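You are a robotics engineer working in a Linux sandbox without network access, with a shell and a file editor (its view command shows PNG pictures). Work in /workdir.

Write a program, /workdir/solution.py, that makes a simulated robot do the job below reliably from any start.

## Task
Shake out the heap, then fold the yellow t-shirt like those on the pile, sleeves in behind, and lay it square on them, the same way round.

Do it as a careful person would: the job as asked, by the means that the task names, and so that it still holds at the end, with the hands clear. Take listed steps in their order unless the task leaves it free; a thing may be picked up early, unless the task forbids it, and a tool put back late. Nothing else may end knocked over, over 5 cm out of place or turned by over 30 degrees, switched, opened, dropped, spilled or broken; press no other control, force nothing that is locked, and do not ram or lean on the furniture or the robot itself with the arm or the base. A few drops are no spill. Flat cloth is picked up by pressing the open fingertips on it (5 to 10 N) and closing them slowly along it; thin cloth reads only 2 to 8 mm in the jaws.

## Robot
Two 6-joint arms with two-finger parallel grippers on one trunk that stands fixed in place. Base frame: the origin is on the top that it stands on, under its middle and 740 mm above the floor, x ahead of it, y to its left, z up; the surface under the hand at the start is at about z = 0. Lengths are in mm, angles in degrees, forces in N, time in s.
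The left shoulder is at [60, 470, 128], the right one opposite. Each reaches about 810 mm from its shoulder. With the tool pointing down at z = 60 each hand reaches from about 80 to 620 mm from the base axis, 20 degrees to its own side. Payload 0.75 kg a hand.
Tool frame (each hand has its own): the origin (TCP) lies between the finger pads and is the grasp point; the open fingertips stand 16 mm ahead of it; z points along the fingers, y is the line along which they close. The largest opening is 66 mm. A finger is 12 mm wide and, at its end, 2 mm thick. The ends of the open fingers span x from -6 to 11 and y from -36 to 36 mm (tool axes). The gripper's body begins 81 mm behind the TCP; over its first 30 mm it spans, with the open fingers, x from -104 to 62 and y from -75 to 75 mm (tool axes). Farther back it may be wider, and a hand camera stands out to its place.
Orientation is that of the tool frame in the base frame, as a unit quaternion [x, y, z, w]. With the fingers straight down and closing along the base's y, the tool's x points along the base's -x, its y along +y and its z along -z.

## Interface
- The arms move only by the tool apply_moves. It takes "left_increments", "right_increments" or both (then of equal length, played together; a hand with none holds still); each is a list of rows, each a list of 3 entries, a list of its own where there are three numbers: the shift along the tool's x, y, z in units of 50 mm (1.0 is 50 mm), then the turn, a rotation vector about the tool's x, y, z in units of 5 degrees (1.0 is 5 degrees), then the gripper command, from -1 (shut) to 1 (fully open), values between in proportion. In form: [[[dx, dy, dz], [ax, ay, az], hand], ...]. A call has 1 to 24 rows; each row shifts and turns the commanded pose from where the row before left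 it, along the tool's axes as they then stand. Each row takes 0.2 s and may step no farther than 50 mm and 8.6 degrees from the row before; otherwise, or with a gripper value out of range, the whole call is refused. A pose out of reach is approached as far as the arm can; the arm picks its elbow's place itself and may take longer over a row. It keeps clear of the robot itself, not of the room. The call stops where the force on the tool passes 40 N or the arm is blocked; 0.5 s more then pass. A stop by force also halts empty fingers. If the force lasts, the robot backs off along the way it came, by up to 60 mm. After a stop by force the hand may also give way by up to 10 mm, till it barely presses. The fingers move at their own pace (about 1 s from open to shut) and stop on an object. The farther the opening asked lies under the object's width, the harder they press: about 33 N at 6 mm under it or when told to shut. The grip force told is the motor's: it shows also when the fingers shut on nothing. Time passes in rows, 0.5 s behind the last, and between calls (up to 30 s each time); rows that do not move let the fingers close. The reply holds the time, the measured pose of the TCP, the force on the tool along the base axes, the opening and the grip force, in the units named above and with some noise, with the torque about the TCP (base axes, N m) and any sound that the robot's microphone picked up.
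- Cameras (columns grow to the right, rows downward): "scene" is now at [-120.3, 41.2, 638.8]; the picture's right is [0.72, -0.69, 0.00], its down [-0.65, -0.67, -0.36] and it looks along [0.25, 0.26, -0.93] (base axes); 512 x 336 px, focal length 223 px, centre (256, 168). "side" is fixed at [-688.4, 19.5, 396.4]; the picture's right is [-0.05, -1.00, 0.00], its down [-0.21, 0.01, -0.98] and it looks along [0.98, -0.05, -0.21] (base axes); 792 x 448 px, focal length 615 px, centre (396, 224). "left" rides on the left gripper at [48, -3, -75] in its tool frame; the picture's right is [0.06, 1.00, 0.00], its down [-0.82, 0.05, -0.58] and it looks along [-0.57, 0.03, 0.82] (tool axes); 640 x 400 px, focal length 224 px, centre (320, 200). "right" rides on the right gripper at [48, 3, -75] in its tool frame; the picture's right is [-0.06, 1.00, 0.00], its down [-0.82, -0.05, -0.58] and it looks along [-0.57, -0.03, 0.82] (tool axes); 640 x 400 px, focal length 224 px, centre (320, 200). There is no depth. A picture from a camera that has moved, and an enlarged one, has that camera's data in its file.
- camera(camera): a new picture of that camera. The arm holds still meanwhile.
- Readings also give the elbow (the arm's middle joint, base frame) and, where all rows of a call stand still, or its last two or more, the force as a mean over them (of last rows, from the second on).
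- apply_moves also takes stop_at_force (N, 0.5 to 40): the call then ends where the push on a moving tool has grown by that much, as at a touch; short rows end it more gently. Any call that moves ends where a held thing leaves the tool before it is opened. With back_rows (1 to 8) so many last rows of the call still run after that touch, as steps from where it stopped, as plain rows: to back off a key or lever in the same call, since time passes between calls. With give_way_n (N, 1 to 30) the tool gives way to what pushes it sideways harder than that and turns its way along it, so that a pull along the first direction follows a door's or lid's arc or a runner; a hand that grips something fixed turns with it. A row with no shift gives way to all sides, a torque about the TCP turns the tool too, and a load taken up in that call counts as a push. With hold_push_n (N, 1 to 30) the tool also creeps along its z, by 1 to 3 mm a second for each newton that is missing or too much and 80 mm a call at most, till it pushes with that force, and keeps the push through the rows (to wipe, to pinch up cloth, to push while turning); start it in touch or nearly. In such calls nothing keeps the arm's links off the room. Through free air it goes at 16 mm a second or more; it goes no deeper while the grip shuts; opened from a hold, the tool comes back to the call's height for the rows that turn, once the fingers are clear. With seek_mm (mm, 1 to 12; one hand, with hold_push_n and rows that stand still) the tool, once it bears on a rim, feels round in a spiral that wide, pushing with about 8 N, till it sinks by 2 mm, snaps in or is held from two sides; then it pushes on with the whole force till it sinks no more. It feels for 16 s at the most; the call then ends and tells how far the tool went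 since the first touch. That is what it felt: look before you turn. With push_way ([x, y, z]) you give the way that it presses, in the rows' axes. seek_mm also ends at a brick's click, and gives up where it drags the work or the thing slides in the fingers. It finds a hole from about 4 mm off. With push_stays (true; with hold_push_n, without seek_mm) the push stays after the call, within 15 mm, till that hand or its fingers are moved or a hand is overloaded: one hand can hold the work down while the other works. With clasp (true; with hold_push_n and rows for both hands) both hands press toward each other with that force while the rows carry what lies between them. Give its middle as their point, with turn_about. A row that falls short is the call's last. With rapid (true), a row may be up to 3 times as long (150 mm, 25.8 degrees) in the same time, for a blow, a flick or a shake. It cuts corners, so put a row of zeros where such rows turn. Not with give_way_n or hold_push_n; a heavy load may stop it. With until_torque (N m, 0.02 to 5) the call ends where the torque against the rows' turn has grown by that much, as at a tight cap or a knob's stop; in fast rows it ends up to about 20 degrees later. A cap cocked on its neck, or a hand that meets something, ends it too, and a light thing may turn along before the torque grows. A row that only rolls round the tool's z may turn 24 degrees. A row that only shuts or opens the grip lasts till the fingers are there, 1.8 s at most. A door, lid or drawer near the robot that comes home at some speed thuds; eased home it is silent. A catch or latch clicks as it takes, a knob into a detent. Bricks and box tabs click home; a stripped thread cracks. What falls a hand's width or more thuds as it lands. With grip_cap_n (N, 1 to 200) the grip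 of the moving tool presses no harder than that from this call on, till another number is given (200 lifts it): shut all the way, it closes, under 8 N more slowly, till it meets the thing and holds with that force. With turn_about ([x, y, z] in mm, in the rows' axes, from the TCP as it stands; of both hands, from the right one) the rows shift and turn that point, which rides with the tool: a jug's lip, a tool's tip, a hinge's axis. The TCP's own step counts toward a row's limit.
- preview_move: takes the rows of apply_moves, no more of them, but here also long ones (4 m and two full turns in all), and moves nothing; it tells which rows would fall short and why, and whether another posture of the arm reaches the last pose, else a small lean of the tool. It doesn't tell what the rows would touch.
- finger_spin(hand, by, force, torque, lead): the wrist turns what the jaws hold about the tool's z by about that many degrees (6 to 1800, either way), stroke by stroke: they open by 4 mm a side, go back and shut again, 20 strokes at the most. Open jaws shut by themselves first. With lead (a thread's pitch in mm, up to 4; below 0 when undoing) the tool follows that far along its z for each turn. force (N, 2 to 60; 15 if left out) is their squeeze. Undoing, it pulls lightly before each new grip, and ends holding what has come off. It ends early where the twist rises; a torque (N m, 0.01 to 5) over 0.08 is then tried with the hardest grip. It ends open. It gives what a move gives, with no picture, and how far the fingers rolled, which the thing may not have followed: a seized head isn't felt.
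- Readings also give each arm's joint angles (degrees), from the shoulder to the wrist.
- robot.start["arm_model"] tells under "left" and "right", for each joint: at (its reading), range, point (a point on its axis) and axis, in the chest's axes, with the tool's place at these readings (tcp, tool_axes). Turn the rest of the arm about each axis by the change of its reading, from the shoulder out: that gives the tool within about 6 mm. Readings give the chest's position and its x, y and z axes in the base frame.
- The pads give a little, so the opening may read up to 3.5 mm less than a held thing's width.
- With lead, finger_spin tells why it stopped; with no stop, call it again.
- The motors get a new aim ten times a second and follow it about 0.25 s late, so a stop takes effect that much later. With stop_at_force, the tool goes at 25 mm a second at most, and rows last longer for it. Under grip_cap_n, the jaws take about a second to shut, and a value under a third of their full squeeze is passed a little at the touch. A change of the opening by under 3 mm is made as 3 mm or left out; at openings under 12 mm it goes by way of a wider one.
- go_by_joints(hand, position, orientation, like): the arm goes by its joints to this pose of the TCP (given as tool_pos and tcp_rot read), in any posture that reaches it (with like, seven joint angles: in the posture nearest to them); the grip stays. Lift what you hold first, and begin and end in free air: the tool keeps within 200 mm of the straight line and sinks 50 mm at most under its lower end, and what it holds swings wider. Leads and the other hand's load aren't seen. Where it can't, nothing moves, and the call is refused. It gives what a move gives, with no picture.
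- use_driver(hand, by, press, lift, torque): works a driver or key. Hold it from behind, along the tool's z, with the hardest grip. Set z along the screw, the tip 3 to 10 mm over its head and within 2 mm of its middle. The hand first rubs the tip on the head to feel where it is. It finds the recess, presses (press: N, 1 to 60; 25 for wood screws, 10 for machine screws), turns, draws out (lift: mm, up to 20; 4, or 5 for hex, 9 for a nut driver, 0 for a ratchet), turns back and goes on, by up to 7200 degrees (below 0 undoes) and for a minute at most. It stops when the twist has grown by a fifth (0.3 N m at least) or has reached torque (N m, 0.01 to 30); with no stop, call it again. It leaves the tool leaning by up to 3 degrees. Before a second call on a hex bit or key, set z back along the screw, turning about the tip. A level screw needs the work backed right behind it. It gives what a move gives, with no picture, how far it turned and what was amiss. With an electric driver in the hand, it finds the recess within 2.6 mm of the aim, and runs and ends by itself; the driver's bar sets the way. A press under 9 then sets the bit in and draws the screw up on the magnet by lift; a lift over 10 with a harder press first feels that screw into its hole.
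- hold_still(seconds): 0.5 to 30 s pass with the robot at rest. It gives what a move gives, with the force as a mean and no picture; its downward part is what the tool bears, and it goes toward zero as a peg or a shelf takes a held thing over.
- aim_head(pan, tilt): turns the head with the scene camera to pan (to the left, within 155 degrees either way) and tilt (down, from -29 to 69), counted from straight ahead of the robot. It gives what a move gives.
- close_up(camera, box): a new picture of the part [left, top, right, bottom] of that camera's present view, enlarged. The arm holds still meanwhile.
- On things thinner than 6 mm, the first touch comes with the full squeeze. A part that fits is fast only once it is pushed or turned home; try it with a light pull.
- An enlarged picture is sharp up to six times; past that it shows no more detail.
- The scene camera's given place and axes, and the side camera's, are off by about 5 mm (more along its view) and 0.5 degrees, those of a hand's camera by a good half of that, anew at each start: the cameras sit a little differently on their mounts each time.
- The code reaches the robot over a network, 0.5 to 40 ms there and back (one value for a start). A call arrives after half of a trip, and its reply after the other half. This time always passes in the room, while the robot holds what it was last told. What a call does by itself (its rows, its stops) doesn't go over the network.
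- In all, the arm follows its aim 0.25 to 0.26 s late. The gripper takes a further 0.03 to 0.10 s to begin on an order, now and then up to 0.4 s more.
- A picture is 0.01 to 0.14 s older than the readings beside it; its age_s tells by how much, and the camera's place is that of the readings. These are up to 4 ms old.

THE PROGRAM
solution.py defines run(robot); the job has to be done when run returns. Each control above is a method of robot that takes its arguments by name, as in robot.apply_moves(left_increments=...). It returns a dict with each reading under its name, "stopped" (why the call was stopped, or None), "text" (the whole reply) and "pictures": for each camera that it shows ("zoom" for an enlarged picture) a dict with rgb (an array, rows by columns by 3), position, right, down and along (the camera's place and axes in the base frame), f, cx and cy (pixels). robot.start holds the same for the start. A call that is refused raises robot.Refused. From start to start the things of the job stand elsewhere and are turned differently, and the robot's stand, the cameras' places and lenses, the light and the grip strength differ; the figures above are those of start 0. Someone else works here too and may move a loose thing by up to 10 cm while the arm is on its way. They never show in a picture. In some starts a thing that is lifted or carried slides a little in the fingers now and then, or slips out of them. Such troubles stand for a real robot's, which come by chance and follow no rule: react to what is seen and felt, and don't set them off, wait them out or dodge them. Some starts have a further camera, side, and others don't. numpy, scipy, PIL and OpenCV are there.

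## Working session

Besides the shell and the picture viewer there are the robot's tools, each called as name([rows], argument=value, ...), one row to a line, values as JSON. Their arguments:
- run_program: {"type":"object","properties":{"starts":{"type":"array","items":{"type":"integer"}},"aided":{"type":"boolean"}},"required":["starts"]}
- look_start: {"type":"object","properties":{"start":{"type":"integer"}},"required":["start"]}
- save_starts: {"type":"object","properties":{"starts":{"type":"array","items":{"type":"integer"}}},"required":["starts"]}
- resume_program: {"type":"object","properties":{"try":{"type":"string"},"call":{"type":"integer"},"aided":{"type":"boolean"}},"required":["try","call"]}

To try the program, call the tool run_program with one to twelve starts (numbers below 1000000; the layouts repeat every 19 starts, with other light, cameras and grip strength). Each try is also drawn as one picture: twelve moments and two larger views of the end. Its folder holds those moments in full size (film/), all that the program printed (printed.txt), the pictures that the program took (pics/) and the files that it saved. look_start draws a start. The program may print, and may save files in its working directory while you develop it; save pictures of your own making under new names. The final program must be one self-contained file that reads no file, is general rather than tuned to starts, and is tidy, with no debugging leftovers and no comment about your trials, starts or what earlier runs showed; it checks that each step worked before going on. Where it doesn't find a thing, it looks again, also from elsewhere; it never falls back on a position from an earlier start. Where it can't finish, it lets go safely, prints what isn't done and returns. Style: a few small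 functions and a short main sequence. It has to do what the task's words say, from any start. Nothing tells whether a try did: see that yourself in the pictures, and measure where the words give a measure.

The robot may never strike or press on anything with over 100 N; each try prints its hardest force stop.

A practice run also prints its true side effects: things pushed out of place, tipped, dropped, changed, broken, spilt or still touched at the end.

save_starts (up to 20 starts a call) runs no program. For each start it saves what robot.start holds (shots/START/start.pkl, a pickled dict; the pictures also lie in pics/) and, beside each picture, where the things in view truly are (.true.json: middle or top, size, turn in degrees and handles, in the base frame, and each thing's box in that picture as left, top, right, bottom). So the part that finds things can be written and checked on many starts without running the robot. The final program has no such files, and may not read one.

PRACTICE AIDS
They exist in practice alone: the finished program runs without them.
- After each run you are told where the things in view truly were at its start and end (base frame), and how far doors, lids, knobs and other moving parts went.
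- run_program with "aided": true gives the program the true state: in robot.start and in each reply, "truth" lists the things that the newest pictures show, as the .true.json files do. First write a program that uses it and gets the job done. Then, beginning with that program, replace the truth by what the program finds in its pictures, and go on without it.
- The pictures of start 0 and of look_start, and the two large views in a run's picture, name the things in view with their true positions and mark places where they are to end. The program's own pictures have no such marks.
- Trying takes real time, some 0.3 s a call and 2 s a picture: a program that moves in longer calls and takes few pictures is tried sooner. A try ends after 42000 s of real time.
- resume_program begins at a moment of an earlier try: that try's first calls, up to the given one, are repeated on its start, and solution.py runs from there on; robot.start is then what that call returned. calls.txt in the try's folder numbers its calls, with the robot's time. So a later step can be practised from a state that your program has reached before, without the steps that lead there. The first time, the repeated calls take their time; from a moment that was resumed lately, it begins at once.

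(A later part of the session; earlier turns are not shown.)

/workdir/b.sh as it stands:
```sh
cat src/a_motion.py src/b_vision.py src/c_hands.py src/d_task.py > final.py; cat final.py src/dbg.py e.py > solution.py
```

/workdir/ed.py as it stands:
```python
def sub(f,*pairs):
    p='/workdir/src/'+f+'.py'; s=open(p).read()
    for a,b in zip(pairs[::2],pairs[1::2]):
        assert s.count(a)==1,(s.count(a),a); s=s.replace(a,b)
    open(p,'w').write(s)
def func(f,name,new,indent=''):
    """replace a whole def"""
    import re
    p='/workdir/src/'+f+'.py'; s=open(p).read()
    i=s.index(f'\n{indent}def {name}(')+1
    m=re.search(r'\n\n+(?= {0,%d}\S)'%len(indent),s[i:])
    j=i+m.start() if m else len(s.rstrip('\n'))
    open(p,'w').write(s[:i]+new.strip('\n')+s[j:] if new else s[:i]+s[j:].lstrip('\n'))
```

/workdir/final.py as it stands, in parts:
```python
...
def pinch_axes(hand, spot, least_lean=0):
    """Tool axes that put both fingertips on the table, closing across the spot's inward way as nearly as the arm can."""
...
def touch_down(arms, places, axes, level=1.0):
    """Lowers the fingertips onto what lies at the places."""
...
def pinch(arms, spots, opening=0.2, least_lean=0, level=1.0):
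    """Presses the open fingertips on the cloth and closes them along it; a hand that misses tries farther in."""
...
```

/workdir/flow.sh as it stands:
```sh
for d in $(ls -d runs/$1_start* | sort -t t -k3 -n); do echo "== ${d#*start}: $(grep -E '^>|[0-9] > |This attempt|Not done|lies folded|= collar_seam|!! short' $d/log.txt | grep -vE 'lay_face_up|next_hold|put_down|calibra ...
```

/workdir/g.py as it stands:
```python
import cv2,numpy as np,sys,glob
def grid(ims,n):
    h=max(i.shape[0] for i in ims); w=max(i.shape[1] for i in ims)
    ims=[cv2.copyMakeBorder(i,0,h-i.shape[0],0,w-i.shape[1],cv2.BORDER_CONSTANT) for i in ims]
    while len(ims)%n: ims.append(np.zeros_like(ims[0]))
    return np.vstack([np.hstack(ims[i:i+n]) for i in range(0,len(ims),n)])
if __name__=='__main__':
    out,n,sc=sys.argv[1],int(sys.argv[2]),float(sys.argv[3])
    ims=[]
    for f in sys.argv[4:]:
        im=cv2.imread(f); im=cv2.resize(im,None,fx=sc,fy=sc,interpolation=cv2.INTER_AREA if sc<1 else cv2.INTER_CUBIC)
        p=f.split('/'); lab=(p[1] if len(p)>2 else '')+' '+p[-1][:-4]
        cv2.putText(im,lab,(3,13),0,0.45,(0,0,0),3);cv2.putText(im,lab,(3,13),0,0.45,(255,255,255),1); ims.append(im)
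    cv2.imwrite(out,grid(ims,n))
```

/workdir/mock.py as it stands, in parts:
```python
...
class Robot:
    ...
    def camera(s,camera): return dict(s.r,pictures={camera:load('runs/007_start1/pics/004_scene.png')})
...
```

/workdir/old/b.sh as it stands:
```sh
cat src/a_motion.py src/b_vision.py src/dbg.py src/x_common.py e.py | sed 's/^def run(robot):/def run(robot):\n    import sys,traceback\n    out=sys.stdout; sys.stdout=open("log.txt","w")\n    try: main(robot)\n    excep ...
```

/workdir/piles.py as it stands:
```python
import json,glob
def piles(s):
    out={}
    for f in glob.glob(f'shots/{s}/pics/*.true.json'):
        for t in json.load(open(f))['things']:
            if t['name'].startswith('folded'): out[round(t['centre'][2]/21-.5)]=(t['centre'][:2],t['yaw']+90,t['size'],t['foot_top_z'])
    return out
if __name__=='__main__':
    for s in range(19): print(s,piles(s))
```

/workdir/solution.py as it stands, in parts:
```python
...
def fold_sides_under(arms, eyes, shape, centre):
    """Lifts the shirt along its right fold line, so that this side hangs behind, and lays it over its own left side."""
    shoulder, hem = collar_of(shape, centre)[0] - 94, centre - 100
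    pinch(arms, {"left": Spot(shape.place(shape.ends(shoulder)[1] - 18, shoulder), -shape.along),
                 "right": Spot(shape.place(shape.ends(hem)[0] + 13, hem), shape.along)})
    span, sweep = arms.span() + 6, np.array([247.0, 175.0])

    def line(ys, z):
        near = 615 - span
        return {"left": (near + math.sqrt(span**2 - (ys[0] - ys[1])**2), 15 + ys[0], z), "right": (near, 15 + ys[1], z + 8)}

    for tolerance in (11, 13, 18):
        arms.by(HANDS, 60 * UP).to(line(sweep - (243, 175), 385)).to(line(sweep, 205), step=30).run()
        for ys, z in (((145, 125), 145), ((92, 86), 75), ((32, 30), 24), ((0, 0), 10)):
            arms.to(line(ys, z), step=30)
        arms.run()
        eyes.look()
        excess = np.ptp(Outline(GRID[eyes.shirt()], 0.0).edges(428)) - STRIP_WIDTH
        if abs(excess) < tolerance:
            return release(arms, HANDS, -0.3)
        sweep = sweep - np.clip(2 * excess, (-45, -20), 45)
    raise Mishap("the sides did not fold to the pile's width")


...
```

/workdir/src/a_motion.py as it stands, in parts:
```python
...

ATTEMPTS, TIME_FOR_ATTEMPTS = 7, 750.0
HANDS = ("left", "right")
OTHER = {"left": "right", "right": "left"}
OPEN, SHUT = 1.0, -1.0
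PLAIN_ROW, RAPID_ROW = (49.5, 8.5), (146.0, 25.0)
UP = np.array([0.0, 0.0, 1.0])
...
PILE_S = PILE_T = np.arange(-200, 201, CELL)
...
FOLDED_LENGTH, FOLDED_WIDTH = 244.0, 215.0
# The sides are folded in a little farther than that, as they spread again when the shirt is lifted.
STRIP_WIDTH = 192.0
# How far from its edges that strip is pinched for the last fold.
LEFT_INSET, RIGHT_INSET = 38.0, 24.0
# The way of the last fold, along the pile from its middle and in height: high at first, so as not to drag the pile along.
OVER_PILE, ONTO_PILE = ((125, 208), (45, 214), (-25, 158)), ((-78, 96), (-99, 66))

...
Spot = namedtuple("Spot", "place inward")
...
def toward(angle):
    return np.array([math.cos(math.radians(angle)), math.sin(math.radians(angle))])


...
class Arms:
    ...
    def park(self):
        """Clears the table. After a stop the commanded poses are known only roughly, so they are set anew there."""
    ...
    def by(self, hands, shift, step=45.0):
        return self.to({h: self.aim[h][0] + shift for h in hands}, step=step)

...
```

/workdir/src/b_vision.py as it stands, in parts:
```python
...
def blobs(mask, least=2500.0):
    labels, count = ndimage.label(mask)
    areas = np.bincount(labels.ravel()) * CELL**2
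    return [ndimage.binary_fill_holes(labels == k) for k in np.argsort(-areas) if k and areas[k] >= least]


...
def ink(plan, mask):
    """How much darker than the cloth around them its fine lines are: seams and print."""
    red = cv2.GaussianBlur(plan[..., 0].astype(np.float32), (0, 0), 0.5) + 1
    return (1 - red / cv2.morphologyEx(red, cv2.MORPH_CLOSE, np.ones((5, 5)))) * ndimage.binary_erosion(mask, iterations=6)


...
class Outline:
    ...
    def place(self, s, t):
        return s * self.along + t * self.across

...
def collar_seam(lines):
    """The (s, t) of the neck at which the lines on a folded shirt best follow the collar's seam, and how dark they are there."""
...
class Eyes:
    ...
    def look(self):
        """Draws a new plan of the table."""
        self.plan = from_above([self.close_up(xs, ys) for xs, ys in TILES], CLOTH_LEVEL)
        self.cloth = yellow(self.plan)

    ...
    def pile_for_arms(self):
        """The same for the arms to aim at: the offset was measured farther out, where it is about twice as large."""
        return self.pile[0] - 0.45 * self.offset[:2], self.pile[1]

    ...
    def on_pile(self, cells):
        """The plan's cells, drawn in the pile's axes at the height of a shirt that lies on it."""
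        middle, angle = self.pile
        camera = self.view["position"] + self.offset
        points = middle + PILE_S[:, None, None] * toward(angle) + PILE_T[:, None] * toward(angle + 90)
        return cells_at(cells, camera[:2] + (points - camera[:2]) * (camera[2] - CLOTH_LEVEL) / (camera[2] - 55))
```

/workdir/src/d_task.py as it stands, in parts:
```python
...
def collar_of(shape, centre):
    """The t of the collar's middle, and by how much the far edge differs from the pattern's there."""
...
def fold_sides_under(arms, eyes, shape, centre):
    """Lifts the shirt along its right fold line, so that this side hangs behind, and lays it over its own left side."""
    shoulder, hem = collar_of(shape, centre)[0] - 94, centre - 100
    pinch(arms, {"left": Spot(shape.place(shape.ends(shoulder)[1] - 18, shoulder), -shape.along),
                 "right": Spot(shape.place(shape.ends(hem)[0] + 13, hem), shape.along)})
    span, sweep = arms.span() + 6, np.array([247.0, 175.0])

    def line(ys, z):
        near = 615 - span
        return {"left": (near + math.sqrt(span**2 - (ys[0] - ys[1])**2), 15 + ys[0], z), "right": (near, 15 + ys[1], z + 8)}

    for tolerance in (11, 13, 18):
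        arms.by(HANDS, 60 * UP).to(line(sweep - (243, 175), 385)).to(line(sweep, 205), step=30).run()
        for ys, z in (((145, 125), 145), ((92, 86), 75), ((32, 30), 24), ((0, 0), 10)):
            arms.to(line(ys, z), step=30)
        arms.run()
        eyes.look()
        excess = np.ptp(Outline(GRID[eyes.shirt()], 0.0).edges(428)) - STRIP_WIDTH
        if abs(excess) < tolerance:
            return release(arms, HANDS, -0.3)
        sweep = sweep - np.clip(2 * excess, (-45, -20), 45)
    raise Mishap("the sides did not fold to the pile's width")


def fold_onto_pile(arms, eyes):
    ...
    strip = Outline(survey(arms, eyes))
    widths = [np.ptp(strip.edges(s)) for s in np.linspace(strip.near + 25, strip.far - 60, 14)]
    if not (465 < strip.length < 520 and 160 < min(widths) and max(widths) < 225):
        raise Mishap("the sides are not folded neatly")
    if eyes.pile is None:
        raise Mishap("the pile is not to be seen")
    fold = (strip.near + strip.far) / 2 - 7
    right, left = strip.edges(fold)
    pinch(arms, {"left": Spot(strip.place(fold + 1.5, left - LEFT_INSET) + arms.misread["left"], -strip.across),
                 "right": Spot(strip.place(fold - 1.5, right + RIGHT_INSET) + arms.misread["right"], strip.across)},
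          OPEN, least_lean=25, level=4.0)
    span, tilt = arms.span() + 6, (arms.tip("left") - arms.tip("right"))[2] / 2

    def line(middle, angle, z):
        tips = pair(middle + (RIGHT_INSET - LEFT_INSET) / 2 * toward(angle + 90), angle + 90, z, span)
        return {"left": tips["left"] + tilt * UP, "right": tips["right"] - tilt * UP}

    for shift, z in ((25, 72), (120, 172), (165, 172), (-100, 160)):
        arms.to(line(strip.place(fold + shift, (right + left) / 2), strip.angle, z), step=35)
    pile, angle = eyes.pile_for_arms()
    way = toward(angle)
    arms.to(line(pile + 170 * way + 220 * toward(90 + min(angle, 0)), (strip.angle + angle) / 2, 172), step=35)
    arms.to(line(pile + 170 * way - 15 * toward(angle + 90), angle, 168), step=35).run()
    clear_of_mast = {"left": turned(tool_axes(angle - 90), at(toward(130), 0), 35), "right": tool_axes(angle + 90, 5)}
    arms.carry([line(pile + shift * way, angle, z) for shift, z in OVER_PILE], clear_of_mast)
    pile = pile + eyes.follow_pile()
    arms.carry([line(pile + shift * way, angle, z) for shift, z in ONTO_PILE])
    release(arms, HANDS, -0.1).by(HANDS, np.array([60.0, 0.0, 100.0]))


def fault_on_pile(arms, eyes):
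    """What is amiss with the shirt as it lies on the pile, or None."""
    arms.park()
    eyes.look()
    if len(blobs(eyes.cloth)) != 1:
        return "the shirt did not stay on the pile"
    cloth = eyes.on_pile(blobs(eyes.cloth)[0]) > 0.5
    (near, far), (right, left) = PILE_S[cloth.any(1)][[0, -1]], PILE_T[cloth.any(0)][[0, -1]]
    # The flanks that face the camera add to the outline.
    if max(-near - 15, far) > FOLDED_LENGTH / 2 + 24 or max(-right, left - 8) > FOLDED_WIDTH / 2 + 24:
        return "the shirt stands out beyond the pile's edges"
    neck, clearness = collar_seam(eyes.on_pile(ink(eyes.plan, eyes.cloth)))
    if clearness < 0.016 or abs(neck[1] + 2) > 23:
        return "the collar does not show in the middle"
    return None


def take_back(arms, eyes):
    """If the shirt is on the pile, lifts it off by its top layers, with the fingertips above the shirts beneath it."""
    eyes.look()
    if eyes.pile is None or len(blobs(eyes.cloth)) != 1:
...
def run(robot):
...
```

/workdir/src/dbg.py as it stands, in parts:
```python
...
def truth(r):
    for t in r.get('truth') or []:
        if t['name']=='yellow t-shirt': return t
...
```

View /workdir/v/a.png

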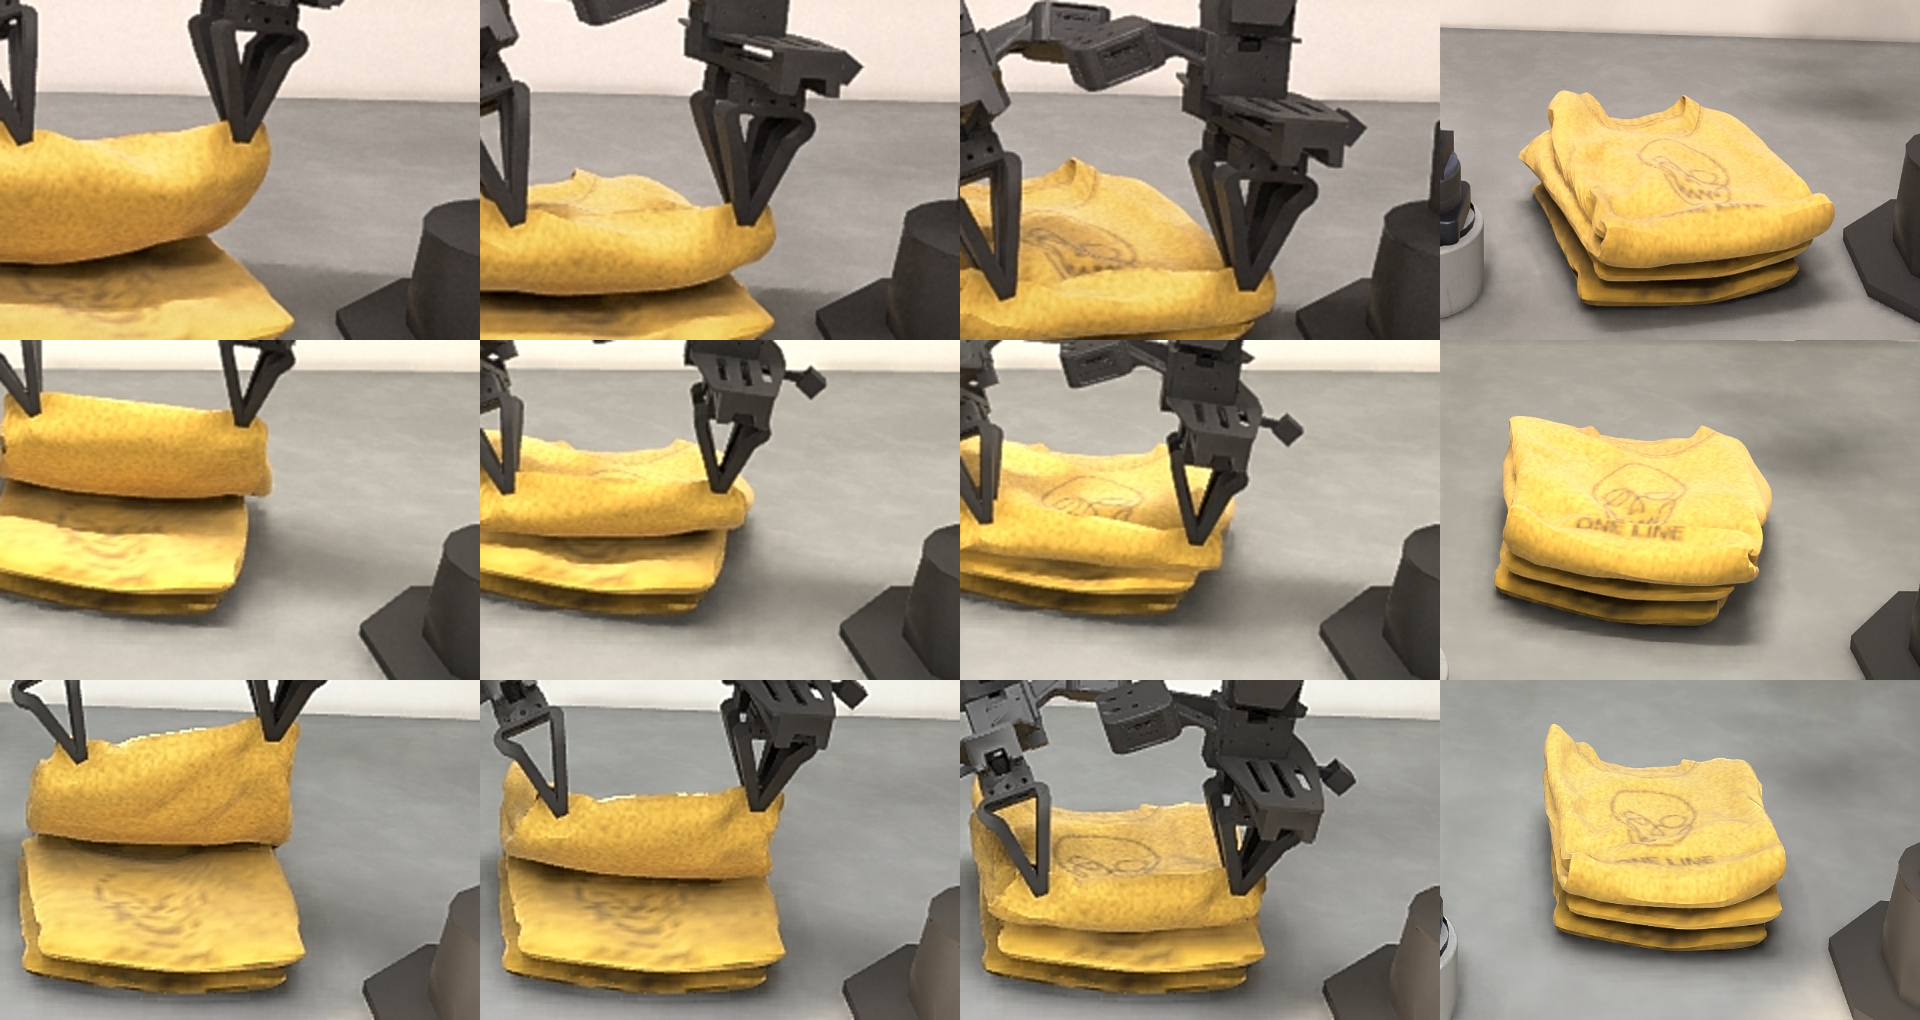

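```bash
cd /workdir && for r in 021 026 028 030 033; do echo $r $(python3 ev.py $r 2>/dev/null | grep -oE 'top [0-9]+' | cut -c5- | sort -n | tr '\n' ' '); f=$(ls -d runs/${r}_start* | head -1); grep -hE '^OVER_PILE|for shift, z in \(\((1|9)' $f/solution.py | head -2; done
```

```text
021 71 74 75 77 79 80 81 86
026 72 73 73 74 74 74 74 77 77 78 83 84 88 90
OVER_PILE = ((85, 168), (30, 200), (-25, 170), (-84, 97), (-103, 66))
028
030
033 72 73 75 75 75 75 76 78 78 89
    for shift, z in ((100, 130), (30, 108), (-68, 96), (-97, 66)):
```

```bash
cd /workdir && python3 - <<'E'
from ed import *
sub('a_motion',"((125, 208), (45, 214), (-25, 158)), ((-78, 96), (-99, 66))","((90, 176), (35, 204), (-25, 170)), ((-83, 97), (-100, 66))",
"STRIP_WIDTH = 192.0\n# How far from its edges that strip is pinched for the last fold.\nLEFT_INSET, RIGHT_INSET = 38.0, 24.0\n","STRIP_WIDTH = 187.0\n",
"ATTEMPTS, TIME_FOR_ATTEMPTS = 7, 750.0\n","ATTEMPTS, TIME_FOR_ATTEMPTS = 7, 750.0\n# How far the folded shirt may differ from the pile, and the margin on that which is kept while there is time to fold it anew.\nTOLERANCE, MARGIN = 25.0, 5.0\n")
sub('d_task',"""    pinch(arms, {"left": Spot(strip.place(fold + 1.5, left - LEFT_INSET) + arms.misread["left"], -strip.across),
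                 "right": Spot(strip.place(fold - 1.5, right + RIGHT_INSET) + arms.misread["right"], strip.across)},
""","""    pinch(arms, {"left": Spot(strip.place(fold + 3.5, left - 27) + arms.misread["left"], -strip.across),
                 "right": Spot(strip.place(fold - 3.5, right + 25) + arms.misread["right"], strip.across)},
""","middle + (RIGHT_INSET - LEFT_INSET) / 2 * toward(angle + 90)","middle",
"collar_of(shape, centre)[0] - 94","collar_of(shape, centre)[0] - 90","np.array([247.0, 175.0])","np.array([236.0, 168.0])",
"- 15 * toward(angle + 90)","- 18 * toward(angle + 90)")
func('d_task','fault_on_pile','''def fault_on_pile(arms, eyes):
    """What is amiss with the shirt as it lies on the pile, or None."""
    arms.park()
    eyes.look()
    if len(blobs(eyes.cloth)) != 1:
        return "the shirt did not stay on the pile"
    tolerance = TOLERANCE - (MARGIN if arms.reply["time"] < 0.6 * TIME_FOR_ATTEMPTS else 0)
    cloth = eyes.on_pile(blobs(eyes.cloth)[0]) > 0.5
    (near, far), (right, left) = PILE_S[cloth.any(1)][[0, -1]], PILE_T[cloth.any(0)][[0, -1]]
    # The pile's near and left flanks face the camera and add to the outline, except at the shoulder.
    near, left = near + 10, PILE_T[cloth[PILE_S > 75].any(0)].max(initial=left - 12)
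    if max(-near, far) > FOLDED_LENGTH / 2 + tolerance or max(-right, left) > FOLDED_WIDTH / 2 + tolerance:
        return "the shirt stands out beyond the pile's edges"
    if left - right > FOLDED_WIDTH + tolerance:
        return "the shirt is wider than the pile"
    neck, clearness = collar_seam(eyes.on_pile(ink(eyes.plan, eyes.cloth)))
    if clearness < 0.016 or abs(neck - (FOLDED_LENGTH / 2 + 3, -4)).max() > tolerance:
        return "the collar does not show in the middle of the far edge"
    return None
''')
E
cat > e.py <<'E'
DBG['limit']=225
main0=main
def main(robot):
    main0(robot); arms,eyes=DBG['A'],DBG['E']; DBG['limit']=999
    pile,angle=eyes.pile_for_arms(); T=lambda:truth(robot.camera(camera='scene')); print('## before',T())
    for t in (-52,45):
        spot=Spot(pile-104*toward(angle)+t*toward(angle+90),toward(angle+90)); ax=pinch_axes('right',spot)
        if ax is None: continue
        arms.grip['right']=OPEN; touch_down(arms,{'right':spot.place},{'right':ax},50); arms.by(['right'],70*UP).run()
    arms.park(); print('## after ',T())
E
sh b.sh; grep -n -B2 -A2 'def take_back' src/d_task.py | head; timeout 500 python3 mock2.py 3 2>&1 | tail -2; grep -E 'follow|Error|attempt|no post' /tmp/mk/log.txt | tr '\n' ';' | cut -c1-400
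```

```text
276-
277-
278:def take_back(arms, eyes):
279-    """If the shirt is on the pile, lifts it off by its top layers, with the fingertips above the shirts beneath it."""
280-    eyes.look()
sol.TimeUp

w428:206   !! no posture left (615,-68,385);  !! no posture left (615,-68,385);This attempt failed: the sides did not fold to the pile's width.;
```

```bash
cd /workdir && python3 - <<'E'
from ed import *
sub('d_task',"sweep = sweep - np.clip(2 * excess, (-45, -20), 45)","sweep = np.clip(sweep - 2 * excess, (196, 150), (285, 215))")
E
sh b.sh; sed 's/^STRIP_WIDTH = 187.0/STRIP_WIDTH = 200.0/' -i solution.py; timeout 500 python3 mock2.py 3 2>&1 | tail -2; grep -E 'follow|Error|attempt|no post' /tmp/mk/log.txt | tr '\n' ';' | cut -c1-400; sh b.sh; grep -c 'STRIP_WIDTH = 187' solution.py
```

```text
sol.TimeUp

  = follow_pile (0.00,-0.00);This attempt failed: the collar does not show in the middle of the far edge.;
1
```

run_program(starts=[129,132,133,135,136,137,138,139,143,144,146,150], aided=true)

```text
start 129: the program ran to its end; ended at 156 s after 165 calls; force stops 0; side effects: none; picture: runs/039_start129/film.png
truly, at the start (base frame, mm): yellow t-shirt middle [121.0, 148.0, 36.0], its own corners (two of the hem, then the upper outer ends) [[194.0, 144.0, 3.0], [109.0, 127.0, 20.0], [105.0, 249.0, 1.0], [175.0, 71.0, 1.0]], the middle of its top edge [29.0, 196.0, 3.0], 17% lying open; folded yellow t-shirt middle [201.0, -215.0, 31.0], turned -91.0 degrees; folded yellow t-shirt middle [210.0, -213.0, 10.0], turned -94.0 degrees
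truly, at the end (base frame, mm): yellow t-shirt middle [193.0, -203.0, 52.0], its own corners (two of the hem, then the upper outer ends) [[284.0, -143.0, 52.0], [315.0, -221.0, 47.0], [229.0, -136.0, 56.0], [232.0, -250.0, 50.0]], the middle of its top edge [325.0, -211.0, 45.0], 29% lying open; folded yellow t-shirt middle [201.0, -215.0, 31.0], turned -91.0 degrees; folded yellow t-shirt middle [210.0, -213.0, 10.0], turned -94.0 degrees
truly, parts that move: brown card box right side turns from 90 (shut) to 0 (open) degrees: 0 at the start, 0 to 0 on the way, 0 at the end; brown card box right front ear turns from 90 (shut) to 0 (open) degrees: -0 at the start, -0 to -0 on the way, -0 at the end; brown card box left side turns from 90 (shut) to 0 (open) degrees: 0 at the start, 0 to 0 on the way, 0 at the end; brown card box front wall turns from 90 (shut) to 0 (open) degrees: -0 at the start, -0 to -0 on the way, -0 at the end; brown card box wall top turns from 90 (shut) to 0 (open) degrees: -0 at the start, -0 to -0 on the way, -0 at the end; brown card box inner wall turns from 90 (shut) to 0 (open) degrees: 0 at the start, 0 to 0 on the way, 0 at the end; brown card box left front ear turns from 90 (shut) to 0 (open) degrees: -0 at the start, -0 to -0 on the way, -0 at the end

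start 132: the program ran to its end; ended at 228 s after 212 calls; force stops 0; side effects: class tee is still touched; picture: runs/039_start132/film.png
truly, at the start (base frame, mm): yellow t-shirt middle [121.0, 148.0, 36.0], its own corners (two of the hem, then the upper outer ends) [[194.0, 144.0, 3.0], [109.0, 127.0, 20.0], [105.0, 249.0, 1.0], [175.0, 71.0, 1.0]], the middle of its top edge [29.0, 196.0, 3.0], 17% lying open; folded yellow t-shirt middle [248.0, -218.0, 31.0], turned -100.0 degrees; folded yellow t-shirt middle [258.0, -222.0, 10.0], turned -103.0 degrees
truly, at the end (base frame, mm): yellow t-shirt middle [400.0, 191.0, 88.0], its own corners (two of the hem, then the upper outer ends) [[142.0, 125.0, 2.0], [146.0, 178.0, 123.0], [531.0, 194.0, 45.0], [517.0, 23.0, 6.0]], the middle of its top edge [619.0, 232.0, 117.0], 35% lying open; folded yellow t-shirt middle [248.0, -218.0, 31.0], turned -100.0 degrees; folded yellow t-shirt middle [258.0, -222.0, 10.0], turned -103.0 degrees
truly, parts that move: brown card box right front ear turns from 90 (shut) to 0 (open) degrees: -0 at the start, -0 to -0 on the way, -0 at the end; brown card box front wall turns from 90 (shut) to 0 (open) degrees: -0 at the start, -0 to -0 on the way, -0 at the end; brown card box wall top turns from 90 (shut) to 0 (open) degrees: -0 at the start, -0 to -0 on the way, -0 at the end; brown card box inner wall turns from 90 (shut) to 0 (open) degrees: 0 at the start, 0 to 0 on the way, 0 at the end; brown card box left front ear turns from 90 (shut) to 0 (open) degrees: -0 at the start, -0 to -0 on the way, -0 at the end
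G['limit']: raise TimeUp()
                                        ^^^^^^^^^^^^^^
<run_path>.TimeUp

start 133: the program ran to its end; ended at 146 s after 154 calls; force stops 0; side effects: none; picture: runs/039_start133/film.png
truly, at the start (base frame, mm): yellow t-shirt middle [129.0, 162.0, 36.0], its own corners (two of the hem, then the upper outer ends) [[56.0, 166.0, 3.0], [141.0, 183.0, 20.0], [145.0, 61.0, 1.0], [75.0, 239.0, 1.0]], the middle of its top edge [221.0, 114.0, 3.0], 17% lying open; folded yellow t-shirt middle [76.0, -247.0, 31.0], turned -95.0 degrees; folded yellow t-shirt middle [85.0, -249.0, 10.0], turned -97.0 degrees
truly, at the end (base frame, mm): yellow t-shirt middle [63.0, -247.0, 52.0], its own corners (two of the hem, then the upper outer ends) [[151.0, -210.0, 47.0], [178.0, -314.0, 45.0], [115.0, -215.0, 61.0], [142.0, -292.0, 48.0]], the middle of its top edge [184.0, -260.0, 36.0], 29% lying open; folded yellow t-shirt middle [85.0, -249.0, 10.0], turned -97.0 degrees; folded yellow t-shirt middle [55.0, -245.0, 31.0], turned -97.0 degrees

start 135: the program ran to its end; ended at 144 s after 157 calls; force stops 0; side effects: none; picture: runs/039_start135/film.png
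truly, at the start (base frame, mm): yellow t-shirt middle [129.0, 162.0, 36.0], its own corners (two of the hem, then the upper outer ends) [[56.0, 166.0, 3.0], [141.0, 183.0, 20.0], [145.0, 61.0, 1.0], [75.0, 239.0, 1.0]], the middle of its top edge [221.0, 114.0, 3.0], 17% lying open; folded yellow t-shirt middle [236.0, -209.0, 31.0], turned -103.0 degrees; folded yellow t-shirt middle [246.0, -212.0, 10.0], turned -105.0 degrees
truly, at the end (base frame, mm): yellow t-shirt middle [214.0, -198.0, 55.0], its own corners (two of the hem, then the upper outer ends) [[311.0, -212.0, 49.0], [308.0, -257.0, 46.0], [265.0, -166.0, 59.0], [272.0, -257.0, 50.0]], the middle of its top edge [350.0, -220.0, 46.0], 28% lying open; folded yellow t-shirt middle [226.0, -204.0, 31.0], turned -103.0 degrees; folded yellow t-shirt middle [246.0, -212.0, 10.0], turned -105.0 degrees

start 136: the program ran to its end; ended at 149 s after 162 calls; force stops 0; side effects: none; picture: runs/039_start136/film.png
truly, at the start (base frame, mm): yellow t-shirt middle [129.0, 162.0, 36.0], its own corners (two of the hem, then the upper outer ends) [[56.0, 166.0, 3.0], [141.0, 183.0, 20.0], [145.0, 61.0, 1.0], [75.0, 239.0, 1.0]], the middle of its top edge [221.0, 114.0, 3.0], 17% lying open; folded yellow t-shirt middle [105.0, -199.0, 31.0], turned -101.0 degrees; folded yellow t-shirt middle [114.0, -203.0, 10.0], turned -103.0 degrees
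truly, at the end (base frame, mm): yellow t-shirt middle [69.0, -207.0, 51.0], its own corners (two of the hem, then the upper outer ends) [[186.0, -179.0, 48.0], [155.0, -310.0, 47.0], [131.0, -166.0, 55.0], [114.0, -261.0, 47.0]], the middle of its top edge [195.0, -238.0, 43.0], 29% lying open; folded yellow t-shirt middle [114.0, -203.0, 10.0], turned -103.0 degrees; folded yellow t-shirt middle [84.0, -190.0, 31.0], turned -102.0 degrees

start 137: the program ran to its end; ended at 143 s after 155 calls; force stops 0; side effects: none; picture: runs/039_start137/film.png
truly, at the start (base frame, mm): yellow t-shirt middle [121.0, 148.0, 36.0], its own corners (two of the hem, then the upper outer ends) [[194.0, 144.0, 3.0], [109.0, 127.0, 20.0], [105.0, 249.0, 1.0], [175.0, 71.0, 1.0]], the middle of its top edge [29.0, 196.0, 3.0], 17% lying open; folded yellow t-shirt middle [161.0, -214.0, 31.0], turned -104.0 degrees; folded yellow t-shirt middle [171.0, -216.0, 10.0], turned -107.0 degrees
truly, at the end (base frame, mm): yellow t-shirt middle [129.0, -215.0, 52.0], its own corners (two of the hem, then the upper outer ends) [[250.0, -180.0, 48.0], [215.0, -298.0, 48.0], [199.0, -175.0, 55.0], [158.0, -281.0, 51.0]], the middle of its top edge [259.0, -239.0, 42.0], 29% lying open; folded yellow t-shirt middle [171.0, -216.0, 10.0], turned -107.0 degrees; folded yellow t-shirt middle [144.0, -207.0, 31.0], turned -106.0 degrees

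start 138: the program ran to its end; ended at 227 s after 214 calls; force stops 0; side effects: class tee is still touched; picture: runs/039_start138/film.png
truly, at the start (base frame, mm): yellow t-shirt middle [129.0, 162.0, 36.0], its own corners (two of the hem, then the upper outer ends) [[56.0, 166.0, 3.0], [141.0, 183.0, 20.0], [145.0, 61.0, 1.0], [75.0, 239.0, 1.0]], the middle of its top edge [221.0, 114.0, 3.0], 17% lying open; folded yellow t-shirt middle [178.0, -237.0, 31.0], turned -83.0 degrees; folded yellow t-shirt middle [190.0, -228.0, 10.0], turned -86.0 degrees
truly, at the end (base frame, mm): yellow t-shirt middle [232.0, 67.0, 348.0], its own corners (two of the hem, then the upper outer ends) [[190.0, 95.0, 567.0], [170.0, 131.0, 403.0], [164.0, 53.0, 183.0], [211.0, 148.0, 279.0]], the middle of its top edge [187.0, 73.0, 199.0], 12% lying open; folded yellow t-shirt middle [166.0, -237.0, 31.0], turned -84.0 degrees; folded yellow t-shirt middle [190.0, -228.0, 10.0], turned -86.0 degrees
G['limit']: raise TimeUp()
                                        ^^^^^^^^^^^^^^
<run_path>.TimeUp

start 139: the program ran to its end; ended at 186 s after 182 calls; force stops 0; side effects: none; picture: runs/039_start139/film.png
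truly, at the start (base frame, mm): yellow t-shirt middle [121.0, 148.0, 36.0], its own corners (two of the hem, then the upper outer ends) [[194.0, 144.0, 3.0], [109.0, 127.0, 20.0], [105.0, 249.0, 1.0], [175.0, 71.0, 1.0]], the middle of its top edge [29.0, 196.0, 3.0], 17% lying open; folded yellow t-shirt middle [124.0, -218.0, 31.0], turned -101.0 degrees; folded yellow t-shirt middle [133.0, -222.0, 10.0], turned -103.0 degrees
truly, at the end (base frame, mm): yellow t-shirt middle [115.0, -211.0, 54.0], its own corners (two of the hem, then the upper outer ends) [[219.0, -159.0, 46.0], [211.0, -262.0, 63.0], [170.0, -169.0, 62.0], [168.0, -283.0, 63.0]], the middle of its top edge [240.0, -236.0, 45.0], 28% lying open; folded yellow t-shirt middle [123.0, -218.0, 31.0], turned -101.0 degrees; folded yellow t-shirt middle [133.0, -222.0, 10.0], turned -103.0 degrees
truly, parts that move: brown card box inner wall turns from 90 (shut) to 0 (open) degrees: 0 at the start, 0 to 0 on the way, 0 at the end

start 143: the program ran to its end; ended at 227 s after 165 calls; force stops 0; side effects: class tee is still touched; picture: runs/039_start143/film.png
truly, at the start (base frame, mm): yellow t-shirt middle [121.0, 148.0, 36.0], its own corners (two of the hem, then the upper outer ends) [[194.0, 144.0, 3.0], [109.0, 127.0, 20.0], [105.0, 249.0, 1.0], [175.0, 71.0, 1.0]], the middle of its top edge [29.0, 196.0, 3.0], 17% lying open; folded yellow t-shirt middle [191.0, -227.0, 31.0], turned -89.0 degrees; folded yellow t-shirt middle [199.0, -222.0, 10.0], turned -91.0 degrees
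truly, at the end (base frame, mm): yellow t-shirt middle [355.0, -219.0, 73.0], its own corners (two of the hem, then the upper outer ends) [[383.0, -197.0, 4.0], [403.0, -245.0, 2.0], [353.0, -187.0, 25.0], [371.0, -239.0, 8.0]], the middle of its top edge [466.0, -197.0, 2.0], 18% lying open; folded yellow t-shirt middle [191.0, -227.0, 31.0], turned -89.0 degrees; folded yellow t-shirt middle [199.0, -222.0, 10.0], turned -91.0 degrees
G['limit']: raise TimeUp()
                                        ^^^^^^^^^^^^^^
<run_path>.TimeUp

start 144: the program ran to its end; ended at 226 s after 176 calls; force stops 0; side effects: class tee is still touched; picture: runs/039_start144/film.png
truly, at the start (base frame, mm): yellow t-shirt middle [71.0, 198.0, 36.0], its own corners (two of the hem, then the upper outer ends) [[144.0, 194.0, 3.0], [59.0, 177.0, 20.0], [55.0, 299.0, 1.0], [125.0, 121.0, 1.0]], the middle of its top edge [-21.0, 246.0, 3.0], 17% lying open
truly, at the end (base frame, mm): yellow t-shirt middle [140.0, -153.0, 102.0], its own corners (two of the hem, then the upper outer ends) [[173.0, -103.0, 14.0], [177.0, -153.0, 30.0], [168.0, -115.0, 52.0], [166.0, -168.0, 53.0]], the middle of its top edge [240.0, -124.0, 2.0], 17% lying open; folded yellow t-shirt middle [56.0, -199.0, 31.0], turned -75.0 degrees; folded yellow t-shirt middle [66.0, -186.0, 10.0], turned -78.0 degrees
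G['limit']: raise TimeUp()
                                        ^^^^^^^^^^^^^^
<run_path>.TimeUp

start 146: the program ran to its end; ended at 227 s after 210 calls; force stops 0; side effects: none; picture: runs/039_start146/film.png
truly, at the start (base frame, mm): yellow t-shirt middle [121.0, 148.0, 36.0], its own corners (two of the hem, then the upper outer ends) [[194.0, 144.0, 3.0], [109.0, 127.0, 20.0], [105.0, 249.0, 1.0], [175.0, 71.0, 1.0]], the middle of its top edge [29.0, 196.0, 3.0], 17% lying open; folded yellow t-shirt middle [78.0, -207.0, 31.0], turned -92.0 degrees
truly, at the end (base frame, mm): yellow t-shirt middle [403.0, 116.0, 22.0], its own corners (two of the hem, then the upper outer ends) [[289.0, 138.0, 2.0], [313.0, 102.0, 2.0], [526.0, 126.0, 18.0], [436.0, 152.0, 1.0]], the middle of its top edge [499.0, 58.0, 2.0], 24% lying open; folded yellow t-shirt middle [78.0, -207.0, 31.0], turned -92.0 degrees; folded yellow t-shirt middle [86.0, -205.0, 10.0], turned -94.0 degrees
G['limit']: raise TimeUp()
                                        ^^^^^^^^^^^^^^
<run_path>.TimeUp

start 150: the program ran to its end; ended at 231 s after 214 calls; force stops 0; side effects: none; picture: runs/039_start150/film.png
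truly, at the start (base frame, mm): yellow t-shirt middle [129.0, 112.0, 36.0], its own corners (two of the hem, then the upper outer ends) [[56.0, 116.0, 3.0], [141.0, 133.0, 20.0], [145.0, 11.0, 1.0], [75.0, 189.0, 1.0]], the middle of its top edge [221.0, 64.0, 3.0], 17% lying open; folded yellow t-shirt middle [188.0, -246.0, 31.0], turned -62.0 degrees; folded yellow t-shirt middle [188.0, -244.0, 10.0], turned -62.0 degrees
truly, at the end (base frame, mm): yellow t-shirt middle [446.0, 114.0, 8.0], its own corners (two of the hem, then the upper outer ends) [[667.0, 267.0, 2.0], [430.0, 308.0, 3.0], [231.0, 102.0, 6.0], [615.0, -49.0, 15.0]], the middle of its top edge [365.0, -83.0, 18.0], 72% lying open; folded yellow t-shirt middle [188.0, -246.0, 31.0], turned -62.0 degrees; folded yellow t-shirt middle [188.0, -244.0, 10.0], turned -62.0 degrees
G['limit']: raise TimeUp()
                                        ^^^^^^^^^^^^^^
<run_path>.TimeUp
```

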